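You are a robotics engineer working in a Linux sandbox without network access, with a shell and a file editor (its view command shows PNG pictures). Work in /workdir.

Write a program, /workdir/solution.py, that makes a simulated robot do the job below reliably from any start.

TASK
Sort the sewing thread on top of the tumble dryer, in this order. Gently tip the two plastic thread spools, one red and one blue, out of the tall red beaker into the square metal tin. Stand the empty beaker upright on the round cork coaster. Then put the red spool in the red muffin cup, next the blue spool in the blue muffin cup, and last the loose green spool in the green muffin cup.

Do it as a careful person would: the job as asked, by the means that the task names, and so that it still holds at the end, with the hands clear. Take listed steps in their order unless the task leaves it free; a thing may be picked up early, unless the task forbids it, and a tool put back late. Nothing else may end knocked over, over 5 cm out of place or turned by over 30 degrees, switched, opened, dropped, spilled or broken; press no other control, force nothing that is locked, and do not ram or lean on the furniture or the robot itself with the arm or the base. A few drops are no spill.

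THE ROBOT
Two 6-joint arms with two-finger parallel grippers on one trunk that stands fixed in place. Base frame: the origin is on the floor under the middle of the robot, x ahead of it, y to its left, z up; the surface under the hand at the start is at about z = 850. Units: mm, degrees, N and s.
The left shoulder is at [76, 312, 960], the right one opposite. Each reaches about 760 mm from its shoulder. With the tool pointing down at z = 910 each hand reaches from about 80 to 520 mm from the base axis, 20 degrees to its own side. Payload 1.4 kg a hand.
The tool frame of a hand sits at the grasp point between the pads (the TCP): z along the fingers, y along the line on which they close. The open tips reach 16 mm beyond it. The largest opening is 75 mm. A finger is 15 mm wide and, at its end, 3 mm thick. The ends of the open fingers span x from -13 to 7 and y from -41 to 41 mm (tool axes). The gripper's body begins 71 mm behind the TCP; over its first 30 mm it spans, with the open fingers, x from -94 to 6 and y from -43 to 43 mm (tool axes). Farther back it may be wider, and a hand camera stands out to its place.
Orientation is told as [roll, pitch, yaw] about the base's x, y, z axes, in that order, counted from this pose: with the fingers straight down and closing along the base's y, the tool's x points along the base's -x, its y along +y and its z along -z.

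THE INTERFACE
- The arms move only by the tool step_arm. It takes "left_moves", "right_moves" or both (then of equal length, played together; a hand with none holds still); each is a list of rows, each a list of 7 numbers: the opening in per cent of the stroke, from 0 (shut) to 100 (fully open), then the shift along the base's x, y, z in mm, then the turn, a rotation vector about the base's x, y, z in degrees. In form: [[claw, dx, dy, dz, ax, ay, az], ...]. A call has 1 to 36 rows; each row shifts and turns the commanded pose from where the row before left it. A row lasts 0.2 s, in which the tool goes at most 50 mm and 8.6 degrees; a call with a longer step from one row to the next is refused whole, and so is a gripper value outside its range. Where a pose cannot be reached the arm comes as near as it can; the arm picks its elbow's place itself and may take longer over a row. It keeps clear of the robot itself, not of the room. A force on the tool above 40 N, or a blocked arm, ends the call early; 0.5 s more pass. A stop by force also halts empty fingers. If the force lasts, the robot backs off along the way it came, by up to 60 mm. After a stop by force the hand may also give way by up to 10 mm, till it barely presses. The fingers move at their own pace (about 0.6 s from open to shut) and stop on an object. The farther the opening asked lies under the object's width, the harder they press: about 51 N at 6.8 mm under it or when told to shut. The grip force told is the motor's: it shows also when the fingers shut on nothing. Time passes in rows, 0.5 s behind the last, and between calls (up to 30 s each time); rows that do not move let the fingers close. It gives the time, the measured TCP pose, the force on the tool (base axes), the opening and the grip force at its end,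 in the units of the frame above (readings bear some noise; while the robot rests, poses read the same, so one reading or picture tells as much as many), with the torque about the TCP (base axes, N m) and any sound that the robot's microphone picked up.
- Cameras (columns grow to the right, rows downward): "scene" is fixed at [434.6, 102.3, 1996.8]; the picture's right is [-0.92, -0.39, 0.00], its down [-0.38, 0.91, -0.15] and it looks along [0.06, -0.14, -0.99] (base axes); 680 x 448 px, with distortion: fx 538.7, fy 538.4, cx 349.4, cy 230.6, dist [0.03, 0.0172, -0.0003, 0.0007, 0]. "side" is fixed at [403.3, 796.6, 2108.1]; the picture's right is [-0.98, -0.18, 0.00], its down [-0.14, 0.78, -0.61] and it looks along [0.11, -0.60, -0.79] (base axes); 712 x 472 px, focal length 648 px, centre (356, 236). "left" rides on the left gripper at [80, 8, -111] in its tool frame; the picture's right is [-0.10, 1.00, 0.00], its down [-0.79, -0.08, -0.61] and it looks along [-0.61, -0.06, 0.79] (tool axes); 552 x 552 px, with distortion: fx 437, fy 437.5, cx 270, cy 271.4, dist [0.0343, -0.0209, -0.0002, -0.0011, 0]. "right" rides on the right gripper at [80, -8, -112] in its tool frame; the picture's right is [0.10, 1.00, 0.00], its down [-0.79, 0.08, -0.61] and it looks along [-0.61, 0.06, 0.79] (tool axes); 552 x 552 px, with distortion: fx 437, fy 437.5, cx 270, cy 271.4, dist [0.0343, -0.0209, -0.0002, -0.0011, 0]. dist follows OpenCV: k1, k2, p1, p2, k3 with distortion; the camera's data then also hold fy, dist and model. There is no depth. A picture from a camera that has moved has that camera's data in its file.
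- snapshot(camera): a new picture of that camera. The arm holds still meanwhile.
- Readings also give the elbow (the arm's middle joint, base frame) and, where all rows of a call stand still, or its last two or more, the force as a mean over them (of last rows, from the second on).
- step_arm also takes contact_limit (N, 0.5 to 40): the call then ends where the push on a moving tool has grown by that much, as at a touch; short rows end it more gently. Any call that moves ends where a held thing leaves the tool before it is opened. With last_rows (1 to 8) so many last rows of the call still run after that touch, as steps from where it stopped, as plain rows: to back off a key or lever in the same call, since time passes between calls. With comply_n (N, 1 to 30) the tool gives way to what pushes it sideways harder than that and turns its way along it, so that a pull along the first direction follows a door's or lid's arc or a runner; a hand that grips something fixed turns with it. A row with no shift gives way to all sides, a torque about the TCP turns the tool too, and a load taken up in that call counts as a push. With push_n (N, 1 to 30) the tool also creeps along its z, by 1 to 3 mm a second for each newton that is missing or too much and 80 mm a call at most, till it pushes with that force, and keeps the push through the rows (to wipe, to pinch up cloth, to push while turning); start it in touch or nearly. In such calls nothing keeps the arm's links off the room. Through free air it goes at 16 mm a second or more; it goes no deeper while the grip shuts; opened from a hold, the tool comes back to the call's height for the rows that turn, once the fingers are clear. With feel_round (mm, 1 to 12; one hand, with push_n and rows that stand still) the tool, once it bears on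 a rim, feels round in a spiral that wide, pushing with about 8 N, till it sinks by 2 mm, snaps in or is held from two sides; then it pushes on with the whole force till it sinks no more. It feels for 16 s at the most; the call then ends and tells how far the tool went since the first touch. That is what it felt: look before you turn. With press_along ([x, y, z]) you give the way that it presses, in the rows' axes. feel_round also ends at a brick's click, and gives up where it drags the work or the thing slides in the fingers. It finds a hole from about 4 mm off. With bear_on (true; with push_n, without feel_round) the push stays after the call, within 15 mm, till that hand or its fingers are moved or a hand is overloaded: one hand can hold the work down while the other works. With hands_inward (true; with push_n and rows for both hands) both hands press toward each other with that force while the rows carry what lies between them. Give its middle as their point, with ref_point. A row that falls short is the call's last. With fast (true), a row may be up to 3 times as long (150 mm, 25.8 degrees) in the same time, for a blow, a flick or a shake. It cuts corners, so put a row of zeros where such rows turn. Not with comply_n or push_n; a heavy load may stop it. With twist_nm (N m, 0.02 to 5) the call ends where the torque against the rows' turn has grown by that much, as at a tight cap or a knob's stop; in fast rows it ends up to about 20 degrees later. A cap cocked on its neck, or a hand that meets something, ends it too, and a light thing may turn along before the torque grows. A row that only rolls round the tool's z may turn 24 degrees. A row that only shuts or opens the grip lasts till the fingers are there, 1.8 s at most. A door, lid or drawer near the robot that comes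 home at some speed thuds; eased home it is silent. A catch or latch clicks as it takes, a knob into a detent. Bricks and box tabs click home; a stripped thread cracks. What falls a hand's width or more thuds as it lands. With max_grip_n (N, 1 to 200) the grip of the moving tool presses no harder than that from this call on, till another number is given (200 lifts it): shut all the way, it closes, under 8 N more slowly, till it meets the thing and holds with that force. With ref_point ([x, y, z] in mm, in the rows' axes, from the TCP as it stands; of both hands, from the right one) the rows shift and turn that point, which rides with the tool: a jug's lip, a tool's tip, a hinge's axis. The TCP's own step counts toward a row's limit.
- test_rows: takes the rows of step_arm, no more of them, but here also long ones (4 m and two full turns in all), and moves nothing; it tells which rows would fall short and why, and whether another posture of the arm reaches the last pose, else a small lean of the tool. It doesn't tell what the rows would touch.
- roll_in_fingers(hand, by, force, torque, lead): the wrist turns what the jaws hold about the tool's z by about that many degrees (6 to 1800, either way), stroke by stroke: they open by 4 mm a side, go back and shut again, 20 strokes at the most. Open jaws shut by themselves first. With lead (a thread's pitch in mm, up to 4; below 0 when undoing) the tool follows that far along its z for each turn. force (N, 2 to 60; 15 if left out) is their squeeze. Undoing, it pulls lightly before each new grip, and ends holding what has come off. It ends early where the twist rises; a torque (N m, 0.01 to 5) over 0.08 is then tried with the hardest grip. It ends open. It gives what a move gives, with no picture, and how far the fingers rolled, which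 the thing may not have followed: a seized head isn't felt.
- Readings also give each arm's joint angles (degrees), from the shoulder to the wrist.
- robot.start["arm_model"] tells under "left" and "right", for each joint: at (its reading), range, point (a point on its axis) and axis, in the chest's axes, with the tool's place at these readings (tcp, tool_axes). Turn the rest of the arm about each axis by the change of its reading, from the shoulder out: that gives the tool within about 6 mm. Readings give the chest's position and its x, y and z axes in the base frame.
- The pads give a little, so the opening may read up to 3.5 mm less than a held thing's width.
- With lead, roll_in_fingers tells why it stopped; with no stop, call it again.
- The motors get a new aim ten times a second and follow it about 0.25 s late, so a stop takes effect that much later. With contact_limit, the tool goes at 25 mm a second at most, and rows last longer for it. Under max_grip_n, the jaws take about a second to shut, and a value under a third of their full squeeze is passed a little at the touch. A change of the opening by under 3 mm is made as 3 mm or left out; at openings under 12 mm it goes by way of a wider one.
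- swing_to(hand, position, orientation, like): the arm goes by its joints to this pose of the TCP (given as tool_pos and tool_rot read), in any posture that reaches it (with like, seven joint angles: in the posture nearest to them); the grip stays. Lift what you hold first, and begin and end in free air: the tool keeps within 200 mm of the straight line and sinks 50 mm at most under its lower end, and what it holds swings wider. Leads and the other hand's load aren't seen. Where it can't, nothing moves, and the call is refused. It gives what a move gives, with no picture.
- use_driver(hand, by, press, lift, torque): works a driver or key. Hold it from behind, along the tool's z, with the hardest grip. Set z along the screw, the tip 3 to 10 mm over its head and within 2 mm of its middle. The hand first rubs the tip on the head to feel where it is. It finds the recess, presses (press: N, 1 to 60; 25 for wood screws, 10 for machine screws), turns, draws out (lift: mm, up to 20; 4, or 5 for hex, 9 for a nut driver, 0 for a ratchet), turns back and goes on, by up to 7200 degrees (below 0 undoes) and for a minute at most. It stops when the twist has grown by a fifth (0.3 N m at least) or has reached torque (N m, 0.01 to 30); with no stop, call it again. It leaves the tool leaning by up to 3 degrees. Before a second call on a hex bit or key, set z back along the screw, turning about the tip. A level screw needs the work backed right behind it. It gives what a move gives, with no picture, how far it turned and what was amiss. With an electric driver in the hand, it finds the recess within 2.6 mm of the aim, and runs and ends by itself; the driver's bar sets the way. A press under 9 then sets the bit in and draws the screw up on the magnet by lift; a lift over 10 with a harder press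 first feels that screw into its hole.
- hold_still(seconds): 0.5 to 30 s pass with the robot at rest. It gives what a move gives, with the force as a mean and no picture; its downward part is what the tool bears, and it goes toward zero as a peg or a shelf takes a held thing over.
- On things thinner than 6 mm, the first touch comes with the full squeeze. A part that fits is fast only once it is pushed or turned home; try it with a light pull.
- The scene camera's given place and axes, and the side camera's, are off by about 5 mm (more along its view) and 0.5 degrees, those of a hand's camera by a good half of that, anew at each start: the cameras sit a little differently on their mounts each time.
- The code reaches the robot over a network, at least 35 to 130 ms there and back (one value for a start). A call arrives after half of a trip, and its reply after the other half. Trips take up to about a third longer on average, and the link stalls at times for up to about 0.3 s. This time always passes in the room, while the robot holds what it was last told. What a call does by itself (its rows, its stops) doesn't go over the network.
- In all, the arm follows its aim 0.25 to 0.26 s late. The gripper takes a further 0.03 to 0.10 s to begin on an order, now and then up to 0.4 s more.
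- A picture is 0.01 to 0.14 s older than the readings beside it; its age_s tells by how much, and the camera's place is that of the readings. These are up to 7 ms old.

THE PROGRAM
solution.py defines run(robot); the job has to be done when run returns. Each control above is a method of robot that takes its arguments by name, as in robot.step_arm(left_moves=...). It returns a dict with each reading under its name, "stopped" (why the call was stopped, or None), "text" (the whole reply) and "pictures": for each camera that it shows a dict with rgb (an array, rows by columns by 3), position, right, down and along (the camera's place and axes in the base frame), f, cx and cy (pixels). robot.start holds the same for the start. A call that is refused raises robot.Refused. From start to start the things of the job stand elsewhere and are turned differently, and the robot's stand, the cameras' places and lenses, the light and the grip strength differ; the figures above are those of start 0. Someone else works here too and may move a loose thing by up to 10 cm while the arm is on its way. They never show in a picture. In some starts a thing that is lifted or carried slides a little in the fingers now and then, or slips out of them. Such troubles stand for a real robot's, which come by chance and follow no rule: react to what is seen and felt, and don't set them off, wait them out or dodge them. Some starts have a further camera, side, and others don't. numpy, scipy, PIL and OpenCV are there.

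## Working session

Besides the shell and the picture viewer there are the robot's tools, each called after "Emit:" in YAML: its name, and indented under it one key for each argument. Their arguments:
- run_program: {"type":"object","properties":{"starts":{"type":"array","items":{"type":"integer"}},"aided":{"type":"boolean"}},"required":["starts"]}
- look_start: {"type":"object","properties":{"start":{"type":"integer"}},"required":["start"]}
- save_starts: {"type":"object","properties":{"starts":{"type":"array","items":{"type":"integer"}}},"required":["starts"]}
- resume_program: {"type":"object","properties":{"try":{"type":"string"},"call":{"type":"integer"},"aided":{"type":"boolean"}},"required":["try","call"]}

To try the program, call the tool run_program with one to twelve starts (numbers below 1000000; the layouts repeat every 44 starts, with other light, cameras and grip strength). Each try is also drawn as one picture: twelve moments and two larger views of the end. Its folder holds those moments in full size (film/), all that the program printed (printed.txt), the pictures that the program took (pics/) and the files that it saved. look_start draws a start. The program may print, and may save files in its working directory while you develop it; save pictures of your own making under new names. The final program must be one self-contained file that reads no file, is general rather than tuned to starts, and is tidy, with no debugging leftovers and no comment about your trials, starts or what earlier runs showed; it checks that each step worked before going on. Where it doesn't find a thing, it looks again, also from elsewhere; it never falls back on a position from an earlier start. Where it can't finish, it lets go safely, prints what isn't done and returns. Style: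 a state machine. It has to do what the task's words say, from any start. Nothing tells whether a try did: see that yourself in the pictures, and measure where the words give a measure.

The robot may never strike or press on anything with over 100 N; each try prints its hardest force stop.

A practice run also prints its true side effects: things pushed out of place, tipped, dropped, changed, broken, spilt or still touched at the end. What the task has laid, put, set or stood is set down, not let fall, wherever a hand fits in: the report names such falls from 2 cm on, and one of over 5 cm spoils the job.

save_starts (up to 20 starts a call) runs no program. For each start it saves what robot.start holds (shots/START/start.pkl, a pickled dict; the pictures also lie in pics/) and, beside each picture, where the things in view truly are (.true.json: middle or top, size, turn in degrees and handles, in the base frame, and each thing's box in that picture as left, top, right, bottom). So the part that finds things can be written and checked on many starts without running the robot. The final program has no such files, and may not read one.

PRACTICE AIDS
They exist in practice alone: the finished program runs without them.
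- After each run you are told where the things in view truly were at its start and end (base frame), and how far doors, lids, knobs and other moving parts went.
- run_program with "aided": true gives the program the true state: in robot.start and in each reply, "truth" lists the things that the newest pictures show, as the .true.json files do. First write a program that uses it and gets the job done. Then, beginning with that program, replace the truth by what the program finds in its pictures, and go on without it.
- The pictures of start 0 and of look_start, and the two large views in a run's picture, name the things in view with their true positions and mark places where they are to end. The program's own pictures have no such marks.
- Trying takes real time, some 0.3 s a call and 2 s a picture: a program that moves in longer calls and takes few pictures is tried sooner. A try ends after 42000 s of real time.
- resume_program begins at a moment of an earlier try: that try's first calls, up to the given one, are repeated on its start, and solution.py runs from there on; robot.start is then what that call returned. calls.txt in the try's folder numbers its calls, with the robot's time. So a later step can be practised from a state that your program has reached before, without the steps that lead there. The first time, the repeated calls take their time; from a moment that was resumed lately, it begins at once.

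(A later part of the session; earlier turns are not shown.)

```bash
cd /workdir; mkdir -p dev; cat > dev/summ.py <<'E'
import pickle, json, glob, os, numpy as np
for s in sorted(int(x) for x in os.listdir('shots')):
    if not os.path.exists(f'shots/{s}/start.pkl'): continue
    d=pickle.load(open(f'shots/{s}/start.pkl','rb'))
    th={}
    for f in glob.glob(f'shots/{s}/pics/*.true.json'):
        for t in json.load(open(f))['things']:
            th[(t['name'],tuple(t['centre']))]=t
    print('==',s,list(d['pictures']),'L',d['left_tool_pos'],'R',d['right_tool_pos'],'chest',d['chest position'],d['chest axes'][0],'scene',d['pictures']['scene']['position'],d['pictures']['scene']['rgb'].shape, d['pictures']['scene']['f'])
    o=''
    for (n,c),t in sorted(th.items()):
        if n in('plastic beaker','square cake tin','coaster','thread spool','silicone muffin cup'):
            o+=f" {n.split()[-1]}{[int(x) for x in c]}"+(f"y{t['yaw']:.0f}" if 'tin' in n else '')+(f"t{t['tilt']}" if t['tilt'] else '')
    print(o)
    sz=set((n,tuple(t.get('size',[]))) for (n,c),t in th.items())
    if s<3: print(sz)
E
python3 dev/summ.py
```

```text
== 0 ['scene', 'right', 'left', 'side'] L [238.1, 461.4, 1034.2] R [397.4, -300.8, 884.8] chest [0.1, -0.1, 959.9] [1.0, 0.0, 0.0] scene [ 434.6  102.3 1996.8] (448, 680, 3) 538.7
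 coaster[498, 152, 852] beaker[683, 176, 915] cup[529, -240, 866] cup[669, -227, 866] cup[732, -341, 866] tin[748, -46, 875]y-164 spool[557, -337, 870] spool[670, 176, 875] spool[697, 176, 877]t4
{('plastic beaker', (80.0, 76.0, 130.0)), ('coaster', (90.0, 90.0, 5.0)), ('washing machine soap drawer', ()), ('gym towel', ()), ('thread spool', (28.0, 28.0, 40.0)), ('square cake tin', (200.0, 200.0, 50.0)), ('tumble dryer program dial', ()), ('linen napkin', ()), ('tumble dryer start button', ()), ('silicone muffin cup', (66.0, 63.0, 31.0)), ('tumble dryer power button', ()), ('laundry cabinet right drawer', ())}
== 1 ['scene', 'right', 'left', 'side'] L [305.4, 302.4, 885.7] R [397.7, -299.8, 884.3] chest [-0.2, 0.0, 959.9] [1.0, 0.0, 0.0] scene [ 524.5   84.5 1837.7] (448, 680, 3) 431.3
 coaster[438, 237, 852] beaker[622, 213, 915] cup[445, -117, 866] cup[550, -128, 866] cup[681, -212, 866] tin[540, 42, 875]y0 spool[456, -264, 870] spool[609, 219, 877]t4 spool[633, 207, 875]
{('plastic beaker', (80.0, 76.0, 130.0)), ('coaster', (90.0, 90.0, 5.0)), ('washing machine soap drawer', ()), ('gym towel', ()), ('thread spool', (28.0, 28.0, 40.0)), ('square cake tin', (200.0, 200.0, 50.0)), ('tumble dryer program dial', ()), ('linen napkin', ()), ('tumble dryer start button', ()), ('tumble dryer water tank', ()), ('silicone muffin cup', (66.0, 63.0, 31.0)), ('tumble dryer power button', ())}
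== 2 ['scene', 'right', 'left', 'side'] L [388.0, 221.5, 886.5] R [397.1, -300.5, 884.8] chest [0.0, 0.1, 960.0] [1.0, 0.0, 0.0] scene [ 403.7   21.  1885.8] (448, 680, 3) 606.0
 coaster[391, 180, 852] beaker[610, 214, 915] cup[479, -190, 866] cup[670, -161, 866] cup[782, -207, 866] tin[473, -8, 875]y-172 spool[545, -265, 870] spool[603, 203, 875] spool[616, 226, 878]t3
{('plastic beaker', (80.0, 76.0, 130.0)), ('coaster', (90.0, 90.0, 5.0)), ('washing machine soap drawer', ()), ('gym towel', ()), ('washing machine program dial', ()), ('thread spool', (28.0, 28.0, 40.0)), ('square cake tin', (200.0, 200.0, 50.0)), ('tumble dryer program dial', ()), ('linen napkin', ()), ('tumble dryer water tank', ()), ('tumble dryer start button', ()), ('silicone muffin cup', (66.0, 63.0, 31.0))}
== 3 ['scene', 'right', 'left', 'side'] L [305.5, 302.1, 884.4] R [394.6, -299.3, 884.6] chest [0.0, 0.1, 960.0] [1.0, 0.0, 0.0] scene [ 477.2  264.  1822.8] (448, 680, 3) 458.9
 coaster[470, 197, 852] beaker[618, 192, 915] cup[448, -147, 866] cup[578, -154, 866] cup[647, -311, 866] tin[540, 7, 875]y0 spool[485, -228, 870] spool[614, 204, 875] spool[623, 179, 878]t3
== 4 ['scene', 'right', 'left', 'side'] L [302.0, 300.0, 891.7] R [397.3, -301.2, 884.3] chest [0.1, 0.0, 959.9] [1.0, 0.0, 0.0] scene [ 191.8  658.2 1984.7] (448, 680, 3) 606.0
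 coaster[453, 163, 852] beaker[590, 227, 915] cup[460, -222, 866] cup[550, -222, 866] cup[754, -285, 866] tin[587, -51, 875]y-104 spool[414, -301, 870] spool[586, 239, 875] spool[595, 213, 877]t4
== 5 ['scene', 'right', 'left', 'side'] L [308.9, 301.9, 887.1] R [307.2, -301.4, 884.5] chest [-0.2, 0.1, 960.0] [1.0, 0.0, 0.0] scene [ 744.2  519.8 1631.4] (448, 680, 3) 436.5
 coaster[451, 222, 852] beaker[721, 212, 915] cup[471, -178, 866] cup[633, -180, 866] cup[693, -288, 866] tin[571, -16, 875]y4 spool[416, -270, 870] spool[718, 226, 877]t4 spool[724, 200, 875]
== 6 ['scene', 'right', 'left', 'side'] L [306.2, 300.7, 885.3] R [398.2, -303.2, 884.5] chest [-0.1, -0.0, 959.9] [1.0, 0.0, 0.0] scene [ 562.   490.7 1737.2] (448, 680, 3) 479.1
 coaster[497, 223, 852] beaker[729, 228, 915] cup[511, -174, 866] cup[629, -190, 866] cup[797, -273, 866] tin[584, 7, 875]y-167 spool[498, -308, 870] spool[719, 220, 878]t3 spool[739, 237, 875]
== 7 ['scene', 'right', 'left', 'side'] L [238.8, 460.8, 1034.2] R [401.3, -300.3, 890.3] chest [0.1, 0.1, 960.1] [1.0, 0.0, 0.0] scene [ 549.9  384.5 1881.1] (448, 680, 3) 542.2
 coaster[397, 139, 852] beaker[659, 155, 915] cup[505, -246, 866] cup[606, -240, 866] cup[697, -296, 866] tin[508, -61, 875]y167 spool[471, -335, 870] spool[647, 160, 875] spool[671, 149, 878]t3
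== 8 ['scene', 'right', 'left', 'side'] L [306.9, 297.7, 885.9] R [397.5, -300.3, 885.2] chest [-0.0, 0.1, 960.0] [1.0, 0.0, 0.0] scene [ 650.6  535.9 1646.3] (448, 680, 3) 468.5
 coaster[495, 225, 852] beaker[668, 220, 915] cup[510, -131, 866] cup[600, -131, 866] cup[709, -260, 866] tin[549, 29, 875]y95 spool[481, -238, 870] spool[657, 214, 875] spool[680, 228, 877]t4
== 9 ['scene', 'right', 'left', 'side'] L [307.4, 299.7, 885.3] R [397.7, -300.4, 884.6] chest [0.1, -0.1, 959.9] [1.0, 0.0, 0.0] scene [ 590.5  471.1 1732.2] (448, 680, 3) 492.1
 coaster[474, 176, 852] beaker[693, 176, 915] cup[478, -229, 866] cup[643, -247, 866] cup[751, -310, 866] tin[536, -74, 875]y-180 spool[515, -314, 870] spool[688, 164, 875] spool[699, 189, 878]t3
== 10 ['scene', 'right', 'left', 'side'] L [253.6, 481.2, 888.7] R [397.3, -300.9, 885.0] chest [-0.1, -0.0, 960.0] [1.0, 0.0, 0.0] scene [ 508.3  -20.1 1926.7] (448, 680, 3) 411.7
 coaster[406, 222, 852] beaker[599, 239, 915] cup[396, -92, 866] cup[534, -114, 866] cup[661, -257, 866] tin[490, 57, 875]y0 spool[412, -230, 870] spool[593, 227, 878]t3 spool[604, 251, 875]
== 11 ['scene', 'right', 'left', 'side'] L [267.0, 467.2, 985.8] R [394.1, -300.2, 884.3] chest [-0.1, -0.1, 960.0] [1.0, 0.0, 0.0] scene [ 468.5  649.  1744.2] (448, 680, 3) 530.1
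 coaster[482, 203, 852] beaker[654, 234, 915] cup[452, -205, 866] cup[611, -190, 866] cup[663, -279, 866] tin[700, 20, 875]y-163 spool[450, -305, 870] spool[651, 246, 875] spool[657, 221, 878]t3
== 12 ['scene', 'right', 'left', 'side'] L [389.2, 222.9, 885.0] R [306.4, -299.2, 884.1] chest [-0.0, -0.1, 960.0] [1.0, 0.0, 0.0] scene [ 647.   594.5 1569.4] (448, 680, 3) 478.8
 coaster[475, 222, 852] beaker[649, 200, 915] cup[468, -156, 866] cup[572, -151, 866] cup[715, -217, 866] tin[560, 11, 875]y1 spool[408, -248, 870]
== 13 ['scene', 'right', 'left', 'side'] L [387.5, 223.8, 886.8] R [396.3, -302.8, 884.5] chest [0.0, -0.1, 960.1] [1.0, 0.0, 0.0] scene [ 366.2  465.4 2155.7] (448, 680, 3) 606.0
 coaster[571, 229, 852] beaker[729, 293, 915] cup[460, -101, 866] cup[627, -140, 866] cup[763, -232, 866] tin[721, 41, 875]y178 spool[531, -239, 870] spool[717, 287, 878]t3 spool[740, 298, 875]
== 14 ['scene', 'right', 'left', 'side'] L [236.6, 463.5, 1034.7] R [305.6, -301.7, 884.4] chest [0.1, 0.0, 960.1] [1.0, 0.0, 0.0] scene [ 327.1  179.5 1923.7] (448, 680, 3) 576.9
 coaster[386, 120, 852] beaker[522, 131, 915] cup[376, -240, 866] cup[497, -235, 866] cup[600, -293, 866] tin[502, -42, 875]y-91 spool[451, -324, 870] spool[511, 124, 875] spool[534, 137, 878]t3
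== 15 ['scene', 'right', 'left', 'side'] L [305.7, 300.7, 884.7] R [398.0, -302.5, 884.3] chest [-0.0, -0.1, 959.9] [1.0, 0.0, 0.0] scene [ 647.4  497.5 1650.9] (448, 680, 3) 478.9
 coaster[440, 152, 852] beaker[626, 164, 915] cup[454, -198, 866] cup[584, -216, 866] cup[620, -328, 866] tin[604, -26, 875]y-88 spool[479, -287, 870] spool[622, 152, 875] spool[631, 177, 878]t3
== 16 ['scene', 'right', 'left', 'side'] L [395.0, 299.7, 887.5] R [397.2, -299.0, 884.2] chest [0.1, 0.1, 960.0] [1.0, 0.0, 0.0] scene [ 483.7  570.4 1686.1] (448, 680, 3) 478.0
 coaster[463, 300, 852] beaker[623, 284, 915] cup[472, -95, 866] cup[573, -72, 866] cup[787, -124, 866] tin[504, 96, 875]y88 spool[439, -203, 870] spool[622, 271, 875] spool[625, 298, 877]t4
== 18 ['scene', 'right', 'left', 'side'] L [387.9, 222.1, 885.8] R [307.5, -300.2, 884.9] chest [0.1, -0.0, 959.9] [1.0, 0.0, 0.0] scene [ 726.8  574.3 1576.3] (448, 680, 3) 480.5
 coaster[431, 259, 852] beaker[576, 196, 915] cup[430, -146, 866] cup[537, -140, 866] cup[685, -189, 866] tin[519, 13, 875]y-3 spool[396, -256, 870] spool[568, 207, 875] spool[584, 184, 877]t4
== 19 ['scene', 'right', 'left', 'side'] L [250.7, 481.4, 888.9] R [395.9, -298.6, 884.4] chest [0.2, -0.1, 959.9] [1.0, 0.0, 0.0] scene [ 443.7  350.2 1936.8] (448, 680, 3) 601.8
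 coaster[476, 234, 852] beaker[699, 281, 915] cup[498, -129, 866] cup[600, -143, 866] cup[790, -211, 866] tin[601, 37, 875]y-7 spool[529, -213, 870] spool[686, 287, 877]t4 spool[711, 277, 875]
== 20 ['scene', 'right', 'left', 'side'] L [396.9, 299.8, 886.8] R [398.6, -300.1, 885.6] chest [-0.0, 0.1, 960.0] [1.0, 0.0, 0.0] scene [ 744.7  779.3 1450.3] (448, 680, 3) 501.2
 coaster[573, 261, 852] beaker[709, 334, 915] cup[484, -90, 866] cup[585, -89, 866] cup[685, -169, 866] tin[586, 80, 875]y0 spool[546, -185, 870] spool[696, 340, 877]t4 spool[720, 328, 875]
== 21 ['scene', 'right', 'left', 'side'] L [305.8, 302.8, 885.4] R [397.6, -300.8, 884.3] chest [0.1, -0.0, 959.9] [1.0, 0.0, 0.0] scene [ 489.4  329.8 1834.4] (448, 680, 3) 501.5
 coaster[523, 209, 852] beaker[677, 228, 915] cup[551, -190, 866] cup[641, -190, 866] cup[810, -228, 866] tin[548, 5, 875]y17 spool[468, -187, 870] spool[664, 227, 875] spool[691, 229, 877]t4
== 22 ['scene', 'right', 'left', 'side'] L [306.7, 300.4, 884.7] R [397.4, -297.6, 882.4] chest [-0.1, -0.0, 959.9] [1.0, 0.0, 0.0] scene [ 622.8  207.6 1839.9] (448, 680, 3) 472.9
 coaster[543, 180, 852] beaker[669, 188, 915] cup[499, -166, 866] cup[618, -162, 866] cup[671, -325, 866] tin[535, 0, 875]y-92 spool[502, -274, 870] spool[664, 200, 875] spool[675, 175, 877]t4
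== 23 ['scene', 'right', 'left', 'side'] L [245.8, 480.7, 886.3] R [397.0, -300.3, 884.6] chest [0.0, -0.2, 959.9] [1.0, 0.0, 0.0] scene [ -16.3  547.6 1651.3] (448, 680, 3) 606.0
 coaster[481, 211, 852] beaker[704, 296, 915] cup[504, -140, 866] cup[594, -140, 866] cup[798, -214, 866] tin[691, 88, 875]y176 spool[553, -214, 870] spool[702, 310, 877]t4 spool[706, 283, 875]
== 24 ['scene', 'right', 'left', 'side'] L [305.4, 299.5, 884.4] R [399.7, -300.6, 884.6] chest [-0.1, 0.1, 960.1] [1.0, 0.0, 0.0] scene [ 626.9  281.5 1870.7] (448, 680, 3) 524.7
 coaster[603, 224, 852] beaker[753, 168, 915] cup[607, -190, 866] cup[697, -190, 866] cup[820, -266, 866] tin[552, 11, 875]y-107 spool[544, -300, 870] spool[747, 179, 875] spool[760, 156, 878]t3
== 25 ['scene', 'right', 'left', 'side'] L [240.3, 493.5, 889.5] R [396.0, -302.3, 884.4] chest [0.1, -0.1, 959.9] [1.0, 0.0, 0.0] scene [ 365.4  365.9 1885.7] (448, 680, 3) 511.1
 coaster[420, 273, 852] beaker[531, 285, 915] cup[410, -87, 866] cup[491, -81, 866] cup[561, -203, 866] tin[518, 87, 875]y10 spool[423, -162, 870] spool[526, 297, 875] spool[537, 272, 878]t3
== 26 ['scene', 'right', 'left', 'side'] L [306.6, 301.6, 885.8] R [397.7, -300.9, 884.4] chest [-0.1, -0.2, 959.9] [1.0, 0.0, 0.0] scene [ 584.3  620.9 1674.6] (448, 680, 3) 475.3
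 coaster[539, 273, 852] beaker[738, 285, 915] cup[598, -154, 866] cup[704, -140, 866] cup[809, -195, 866] tin[779, 76, 875]y24 spool[527, -194, 870] spool[732, 273, 878]t3 spool[744, 296, 875]
== 27 ['scene', 'right', 'left', 'side'] L [305.1, 298.3, 890.1] R [397.3, -300.6, 884.4] chest [-0.0, -0.0, 960.1] [1.0, 0.0, 0.0] scene [ 372.5  738.7 1966.2] (448, 680, 3) 606.0
 coaster[499, 246, 852] beaker[674, 279, 915] cup[509, -132, 866] cup[622, -140, 866] cup[798, -223, 866] tin[561, 35, 875]y-82 spool[471, -211, 870] spool[668, 292, 877]t4 spool[679, 267, 875]
== 28 ['scene', 'right', 'left', 'side'] L [305.0, 300.5, 884.6] R [396.5, -297.1, 884.0] chest [-0.1, 0.0, 959.9] [1.0, 0.0, 0.0] scene [ 522.2  157.8 1900. ] (448, 680, 3) 487.8
 coaster[529, 159, 852] beaker[727, 231, 915] cup[565, -189, 866] cup[680, -190, 866] cup[782, -270, 866] tin[761, -11, 875]y104 spool[646, -265, 870] spool[726, 218, 875] spool[729, 245, 878]t3
== 29 ['scene', 'right', 'left', 'side'] L [387.7, 220.5, 885.7] R [305.9, -300.2, 884.0] chest [0.0, 0.0, 960.0] [1.0, 0.0, 0.0] scene [ 270.   137.7 1811.6] (448, 680, 3) 461.5
 coaster[416, 225, 852] beaker[526, 175, 915] cup[380, -190, 866] cup[470, -190, 866] cup[561, -256, 866] tin[500, -9, 875]y-100 spool[383, -274, 870] spool[513, 180, 878]t3 spool[538, 171, 875]
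== 30 ['scene', 'right', 'left', 'side'] L [261.3, 465.0, 984.8] R [399.3, -301.3, 884.7] chest [-0.1, 0.2, 960.0] [1.0, 0.0, 0.0] scene [ 473.4  163.9 1924.5] (448, 680, 3) 507.5
 coaster[401, 159, 852] beaker[585, 233, 915] cup[435, -219, 866] cup[595, -194, 866] cup[686, -249, 866] tin[623, 1, 875]y175 spool[361, -188, 870] spool[584, 246, 875] spool[586, 219, 878]t3
== 31 ['scene', 'right', 'left', 'side'] L [307.4, 297.9, 885.3] R [396.8, -297.8, 884.4] chest [0.0, -0.0, 960.1] [1.0, 0.0, 0.0] scene [ 552.2  246.8 1804.5] (448, 680, 3) 472.1
 coaster[470, 206, 852] beaker[599, 215, 915] cup[460, -154, 866] cup[550, -154, 866] cup[688, -208, 866] tin[599, 33, 875]y171 spool[463, -249, 870] spool[598, 229, 878]t3 spool[600, 202, 875]
== 32 ['scene', 'right', 'left', 'side'] L [305.7, 300.2, 885.5] R [394.8, -299.8, 885.4] chest [0.0, -0.1, 960.1] [1.0, 0.0, 0.0] scene [ 534.5  189.7 1858.4] (448, 680, 3) 429.5
 coaster[452, 291, 852] beaker[681, 265, 915] cup[472, -133, 866] cup[577, -121, 866] cup[680, -212, 866] tin[573, 30, 875]y0 spool[466, -234, 870] spool[676, 253, 875] spool[687, 278, 878]t3
== 33 ['scene', 'right', 'left', 'side'] L [305.9, 300.0, 884.9] R [396.8, -297.3, 884.4] chest [0.1, -0.2, 960.0] [1.0, 0.0, 0.0] scene [ 570.8  463.9 1703.2] (448, 680, 3) 479.9
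 coaster[495, 240, 852] beaker[645, 182, 915] cup[460, -223, 866] cup[550, -223, 866] cup[669, -287, 866] tin[601, -42, 875]y-90 spool[442, -294, 870] spool[639, 169, 877]t4 spool[649, 194, 875]
== 34 ['scene', 'right', 'left', 'side'] L [397.8, 298.2, 885.7] R [398.4, -303.3, 884.4] chest [-0.1, 0.0, 959.8] [1.0, 0.0, 0.0] scene [ 713.4  636.2 1625. ] (448, 680, 3) 517.7
 coaster[532, 316, 852] beaker[725, 282, 915] cup[516, -94, 866] cup[608, -110, 866] cup[824, -163, 866] tin[704, 82, 875]y-15 spool[540, -198, 870] spool[734, 272, 878]t3
== 35 ['scene', 'right', 'left', 'side'] L [305.5, 298.1, 886.1] R [397.4, -301.9, 884.1] chest [-0.0, 0.2, 959.9] [1.0, 0.0, 0.0] scene [ 562.   784.3 1965.1] (448, 680, 3) 606.0
 coaster[454, 187, 852] beaker[709, 290, 915] cup[542, -140, 866] cup[632, -140, 866] cup[768, -211, 866] tin[700, 39, 875]y-108 spool[470, -187, 870] spool[698, 297, 875] spool[721, 283, 877]t4
== 36 ['scene', 'right', 'left', 'side'] L [254.9, 476.7, 889.0] R [397.6, -300.6, 884.6] chest [0.1, 0.0, 960.2] [1.0, 0.0, 0.0] scene [ 358.5  366.9 2272.1] (448, 680, 3) 606.0
 coaster[468, 247, 852] beaker[675, 253, 915] cup[533, -143, 866] cup[646, -124, 866] cup[744, -208, 866] tin[560, 48, 875]y102 spool[602, -247, 870] spool[661, 250, 877]t4 spool[687, 256, 875]
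== 37 ['scene', 'right', 'left', 'side'] L [306.7, 300.3, 885.9] R [397.8, -300.8, 884.3] chest [-0.0, 0.1, 960.1] [1.0, 0.0, 0.0] scene [ 570.5  609.8 1614.9] (448, 680, 3) 465.0
 coaster[506, 279, 852] beaker[616, 277, 915] cup[460, -100, 866] cup[550, -100, 866] cup[719, -234, 866] tin[568, 57, 875]y-172 spool[505, -165, 870] spool[615, 290, 875] spool[617, 263, 877]t4
== 38 ['scene', 'right', 'left', 'side'] L [387.8, 221.6, 885.0] R [397.6, -298.7, 883.1] chest [0.0, 0.1, 959.9] [1.0, 0.0, 0.0] scene [ 547.6  607.5 1625. ] (448, 680, 3) 492.4
 coaster[520, 245, 852] beaker[749, 267, 915] cup[582, -140, 866] cup[692, -138, 866] cup[818, -188, 866] tin[610, 44, 875]y-170 spool[647, -243, 870] spool[759, 275, 875]
== 39 ['scene', 'right', 'left', 'side'] L [305.1, 300.0, 884.9] R [397.9, -297.6, 884.4] chest [-0.0, 0.0, 959.9] [1.0, 0.0, 0.0] scene [ 676.8  754.8 1460.9] (448, 680, 3) 557.8
 coaster[559, 228, 852] beaker[694, 232, 915] cup[543, -205, 866] cup[636, -190, 866] cup[813, -263, 866] tin[574, 10, 875]y102 spool[471, -285, 870] spool[683, 239, 875] spool[707, 225, 877]t4
== 40 ['scene', 'right', 'left', 'side'] L [302.4, 297.6, 890.4] R [396.6, -298.1, 884.4] chest [-0.1, -0.1, 959.9] [1.0, 0.0, 0.0] scene [ 617.9  534.5 1683.1] (448, 680, 3) 478.4
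 coaster[497, 254, 852] beaker[658, 234, 915] cup[497, -140, 866] cup[613, -140, 866] cup[772, -197, 866] tin[613, 42, 875]y-4 spool[586, -235, 870] spool[656, 247, 875] spool[660, 220, 877]t4
== 41 ['scene', 'right', 'left', 'side'] L [306.4, 302.5, 884.9] R [397.3, -297.5, 884.7] chest [0.2, -0.1, 960.0] [1.0, 0.0, 0.0] scene [ 427.8  152.2 1841.6] (448, 680, 3) 481.3
 coaster[473, 188, 852] beaker[616, 212, 915] cup[470, -201, 866] cup[576, -190, 866] cup[665, -262, 866] tin[578, 4, 875]y-95 spool[509, -277, 870] spool[602, 215, 877]t4 spool[629, 210, 875]
== 42 ['scene', 'right', 'left', 'side'] L [399.4, 301.0, 885.6] R [398.0, -302.8, 884.6] chest [0.1, -0.1, 960.0] [1.0, 0.0, 0.0] scene [ 389.9 -475.5 1681.3] (448, 680, 3) 563.4
 coaster[530, 250, 852] beaker[716, 262, 915] cup[550, -85, 866] cup[653, -94, 866] cup[757, -142, 866] tin[733, 86, 875]y174 spool[566, -167, 870] spool[724, 272, 875]
== 43 ['scene', 'right', 'left', 'side'] L [307.2, 299.9, 886.0] R [397.1, -299.9, 885.4] chest [0.1, -0.0, 960.1] [1.0, 0.0, 0.0] scene [ 415.9   33.  1868.8] (448, 680, 3) 390.3
 coaster[480, 177, 852] beaker[699, 228, 915] cup[510, -178, 866] cup[620, -190, 866] cup[775, -241, 866] tin[702, 12, 875]y-88 spool[452, -258, 870] spool[691, 239, 878]t3 spool[707, 218, 875]
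```

```bash
cd /workdir; cat > dev/mont.py <<'E'
import pickle, os, numpy as np, cv2, sys
S=[s for s in sorted(int(x) for x in os.listdir('shots')) if os.path.exists(f'shots/{s}/start.pkl')]
for cam in ('scene','side'):
  for k in range(0,len(S),9):
    ims=[]
    for s in S[k:k+9]:
        d=pickle.load(open(f'shots/{s}/start.pkl','rb'))
        im=cv2.resize(d['pictures'][cam]['rgb'][:,:,::-1].copy(),(680,448))
        cv2.putText(im,str(s),(5,25),0,0.9,(0,255,255),2); ims.append(im)
    while len(ims)<9: ims.append(ims[0]*0)
    cv2.imwrite(f'dev/m_{cam}_{k//9}.png',np.vstack([np.hstack(ims[i:i+3]) for i in (0,3,6)]))
E
python3 dev/mont.py
```

```text
(no output)
```

View /workdir/dev/m_scene_0.png

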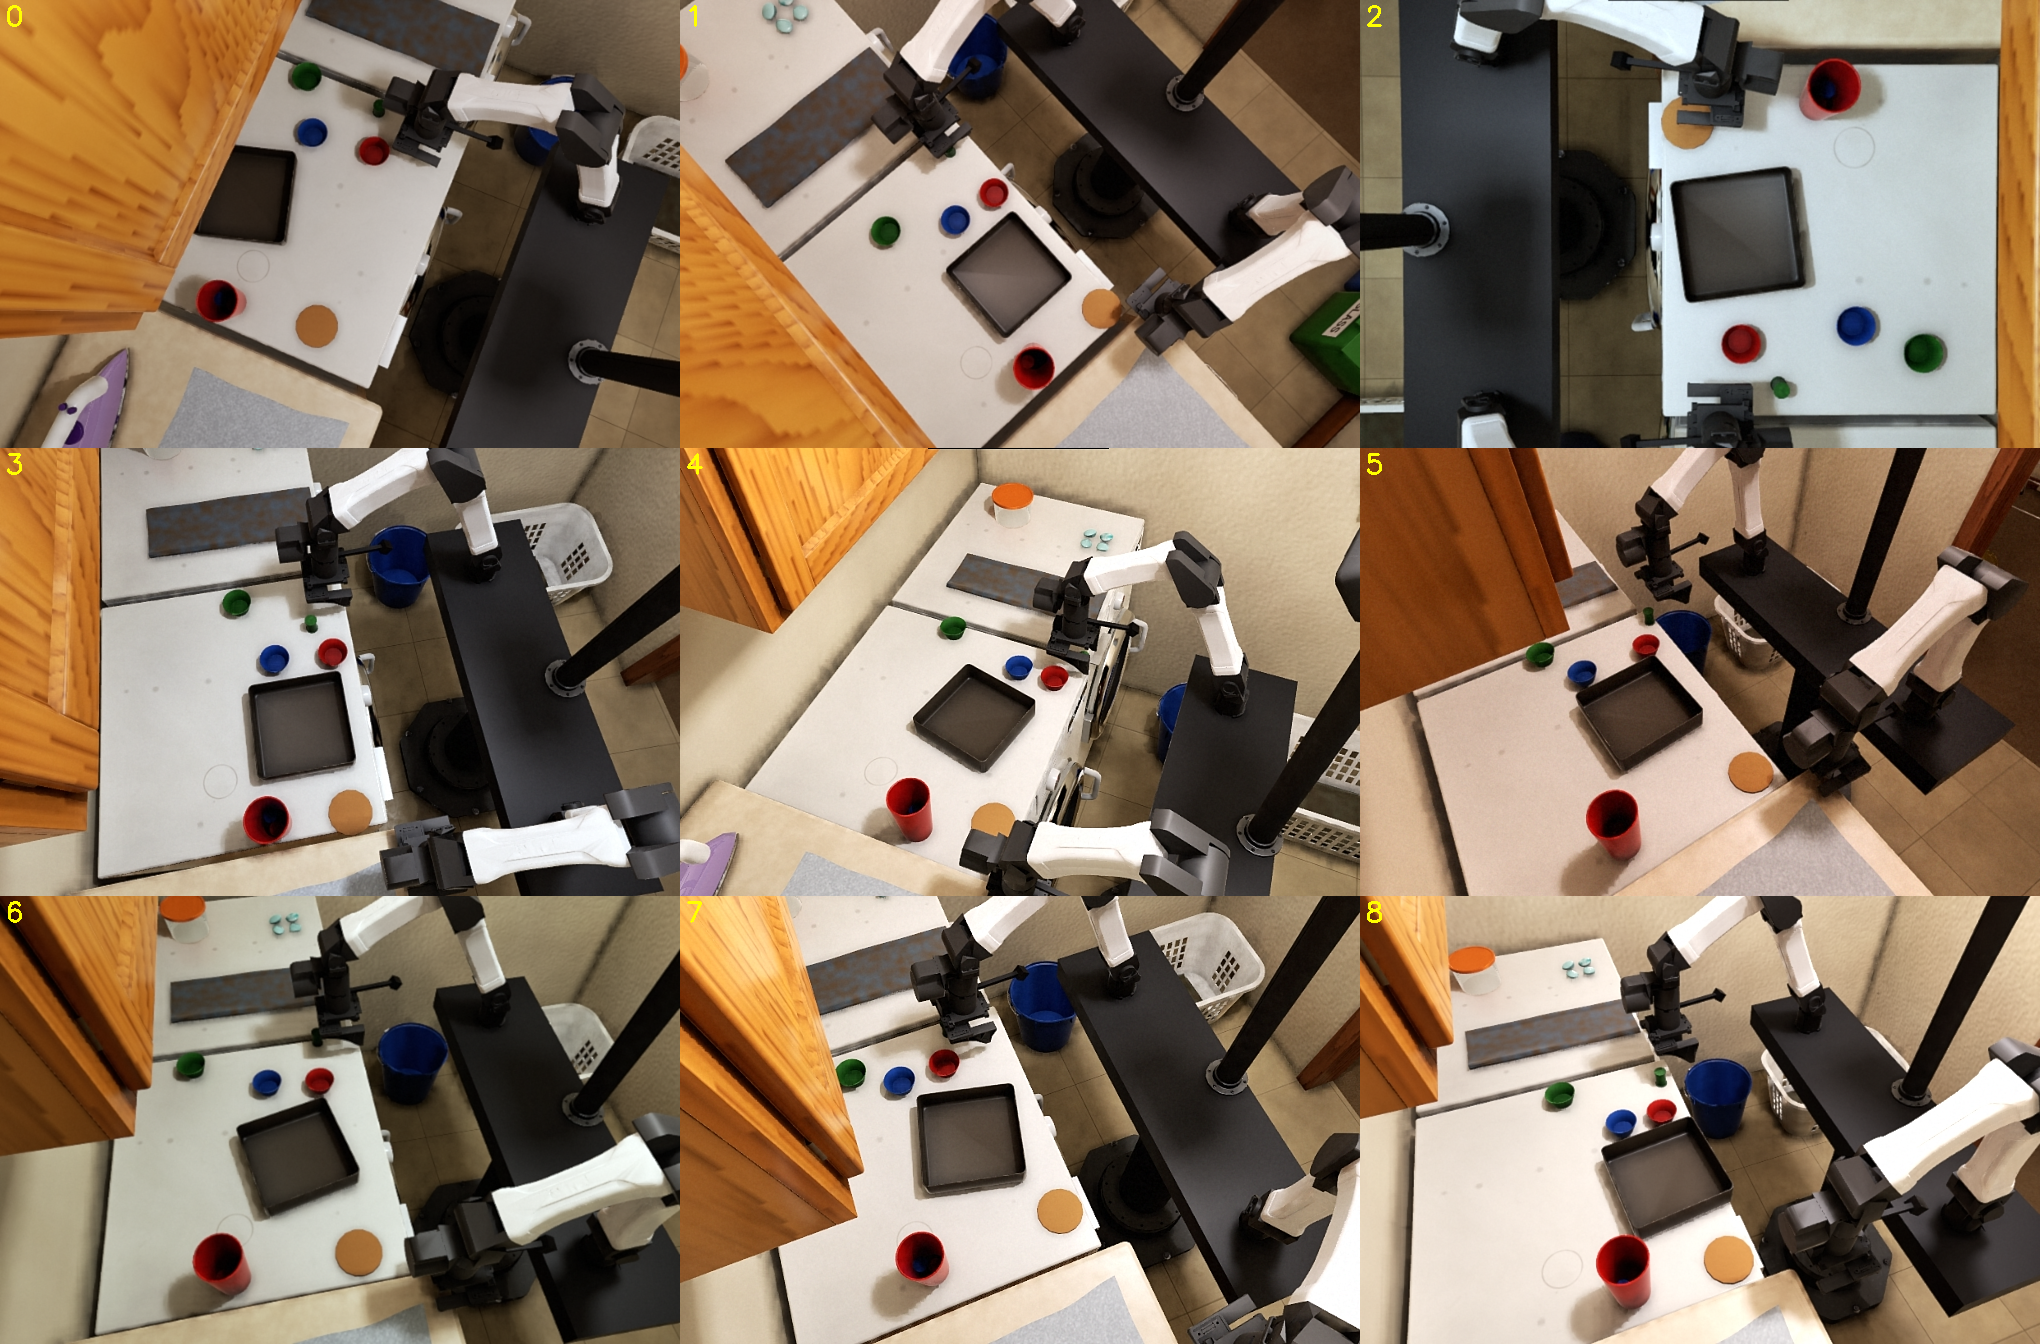

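View /workdir/dev/m_side_0.png

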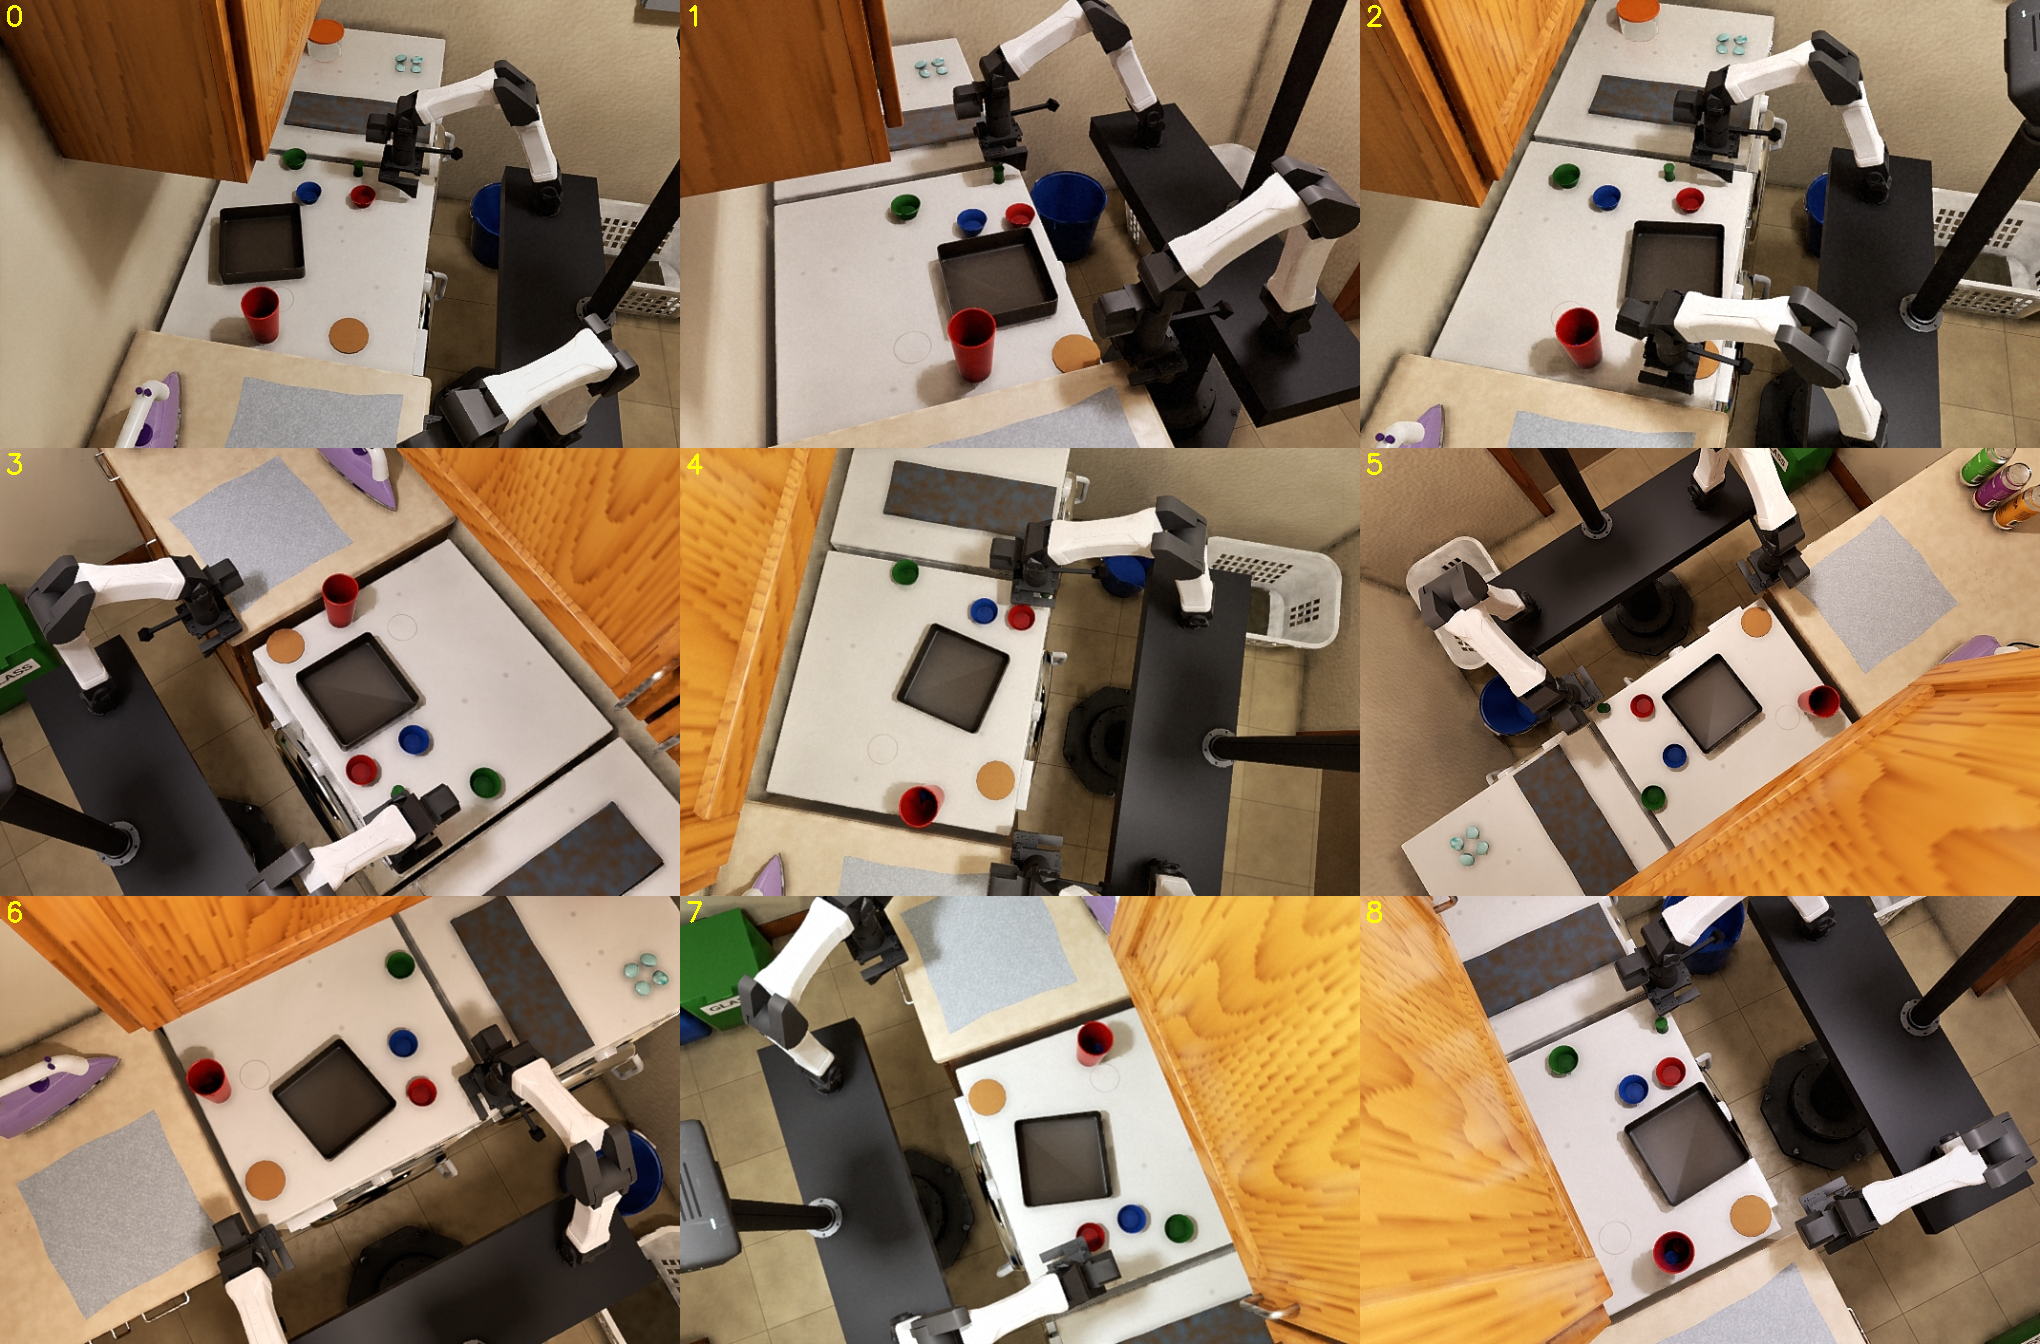

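View /workdir/dev/m_scene_2.png

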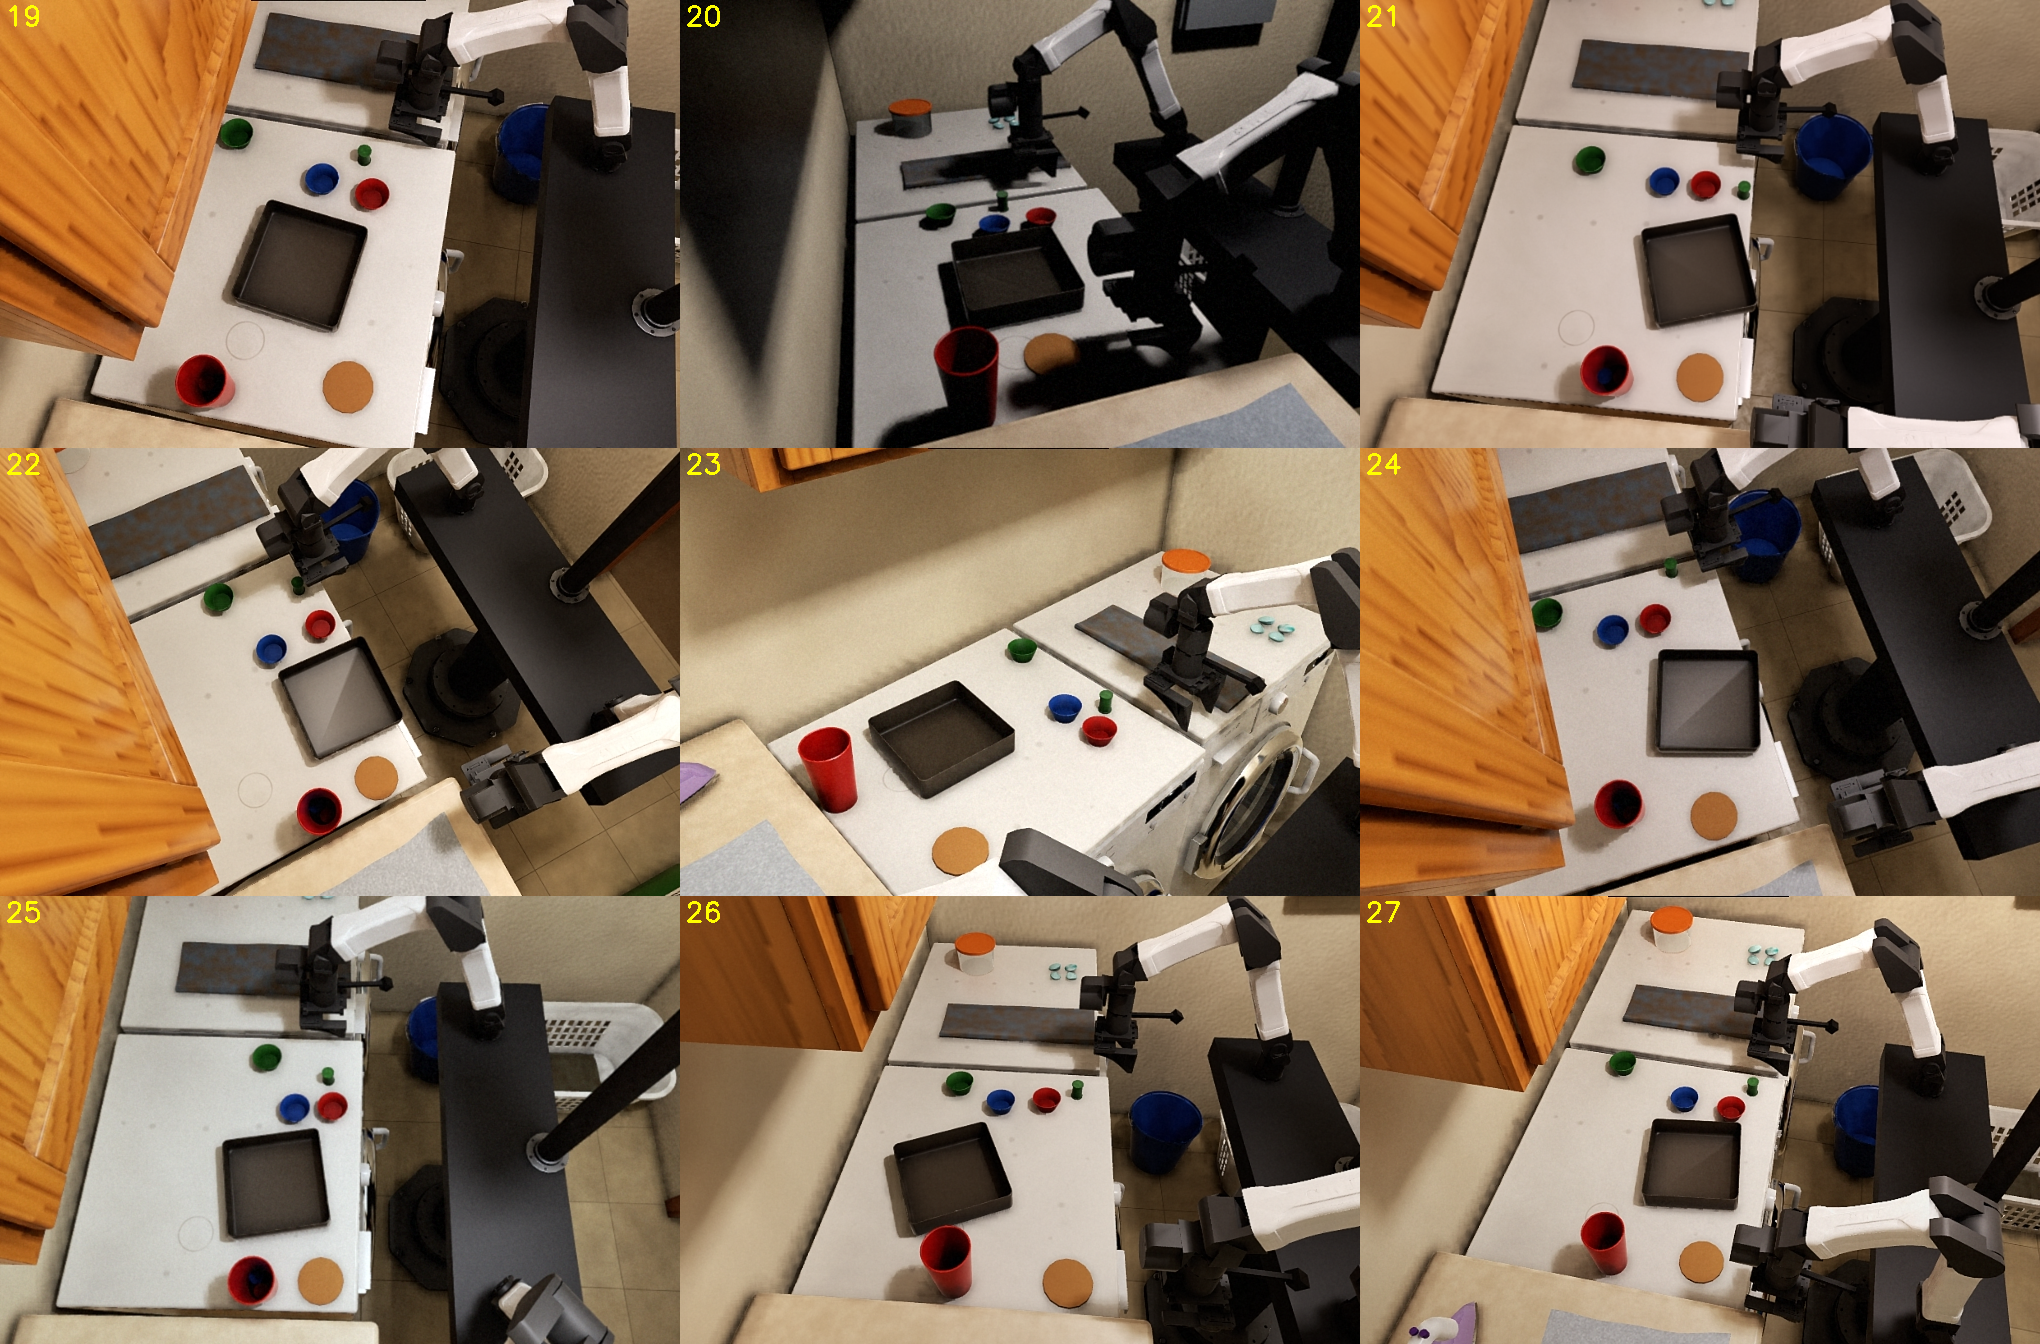

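```bash
cd /workdir; cat > dev/zoom.py <<'E'
import pickle, os, numpy as np, cv2, sys, json
S=[1,5,8,12,20,39,18,34]
rows=[]
for name in ['plastic beaker','thread spool','silicone muffin cup','square cake tin']:
    ims=[]
    for s in S:
        d=pickle.load(open(f'shots/{s}/start.pkl','rb'))
        cam='side' if s==1 else 'scene'
        th=[t for t in json.load(open(f'shots/{s}/pics/000_{cam}.true.json'))['things'] if t['name']==name and 'box' in t]
        if name=='thread spool': th=[t for t in th if t['centre'][1]<0]
        if not th: ims.append(np.zeros((250,250,3),np.uint8)); continue
        b=th[0]['box']; cx,cy=(b[0]+b[2])/2,(b[1]+b[3])/2; r=max(b[2]-b[0],b[3]-b[1])*0.65
        k=125/r
        M=np.array([[k,0,125-k*cx],[0,k,125-k*cy]])
        ims.append(cv2.warpAffine(d['pictures'][cam]['rgb'][:,:,::-1].copy(),M,(250,250),flags=cv2.INTER_CUBIC))
    rows.append(np.hstack(ims))
cv2.imwrite('dev/z.png',np.vstack(rows))
E
python3 dev/zoom.py; python3 - <<'E'
import json,glob
s=set()
for f in glob.glob('/workdir/shots/*/pics/*.true.json'):
    for t in json.load(open(f))['things']:
        s.add((t['name'],tuple(t.get('size',[])),tuple(t.get('foot_top_z',[]))))
for x in sorted(s): print(x)
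E
```

```text
('coaster', (90.0, 90.0, 5.0), (850.0, 855.0))
('gym towel', (), ())
('laundry cabinet right drawer', (), ())
('laundry pod', (40.0, 35.0, 18.0), (841.0, 873.0))
('laundry pod', (40.0, 35.0, 18.0), (845.0, 872.0))
('linen napkin', (), ())
('plastic beaker', (80.0, 76.0, 130.0), (850.0, 980.0))
('silicone muffin cup', (66.0, 63.0, 31.0), (850.0, 881.0))
('square cake tin', (200.0, 200.0, 50.0), (850.0, 900.0))
('thread spool', (28.0, 28.0, 40.0), (850.0, 890.0))
('thread spool', (28.0, 28.0, 40.0), (855.0, 895.0))
('thread spool', (28.0, 28.0, 40.0), (856.0, 898.0))
('thread spool', (28.0, 28.0, 40.0), (857.0, 898.0))
('tumble dryer power button', (), ())
('tumble dryer program dial', (), ())
('tumble dryer start button', (), ())
('tumble dryer water tank', (), ())
('washing machine program dial', (), ())
('washing machine soap drawer', (), ())
```

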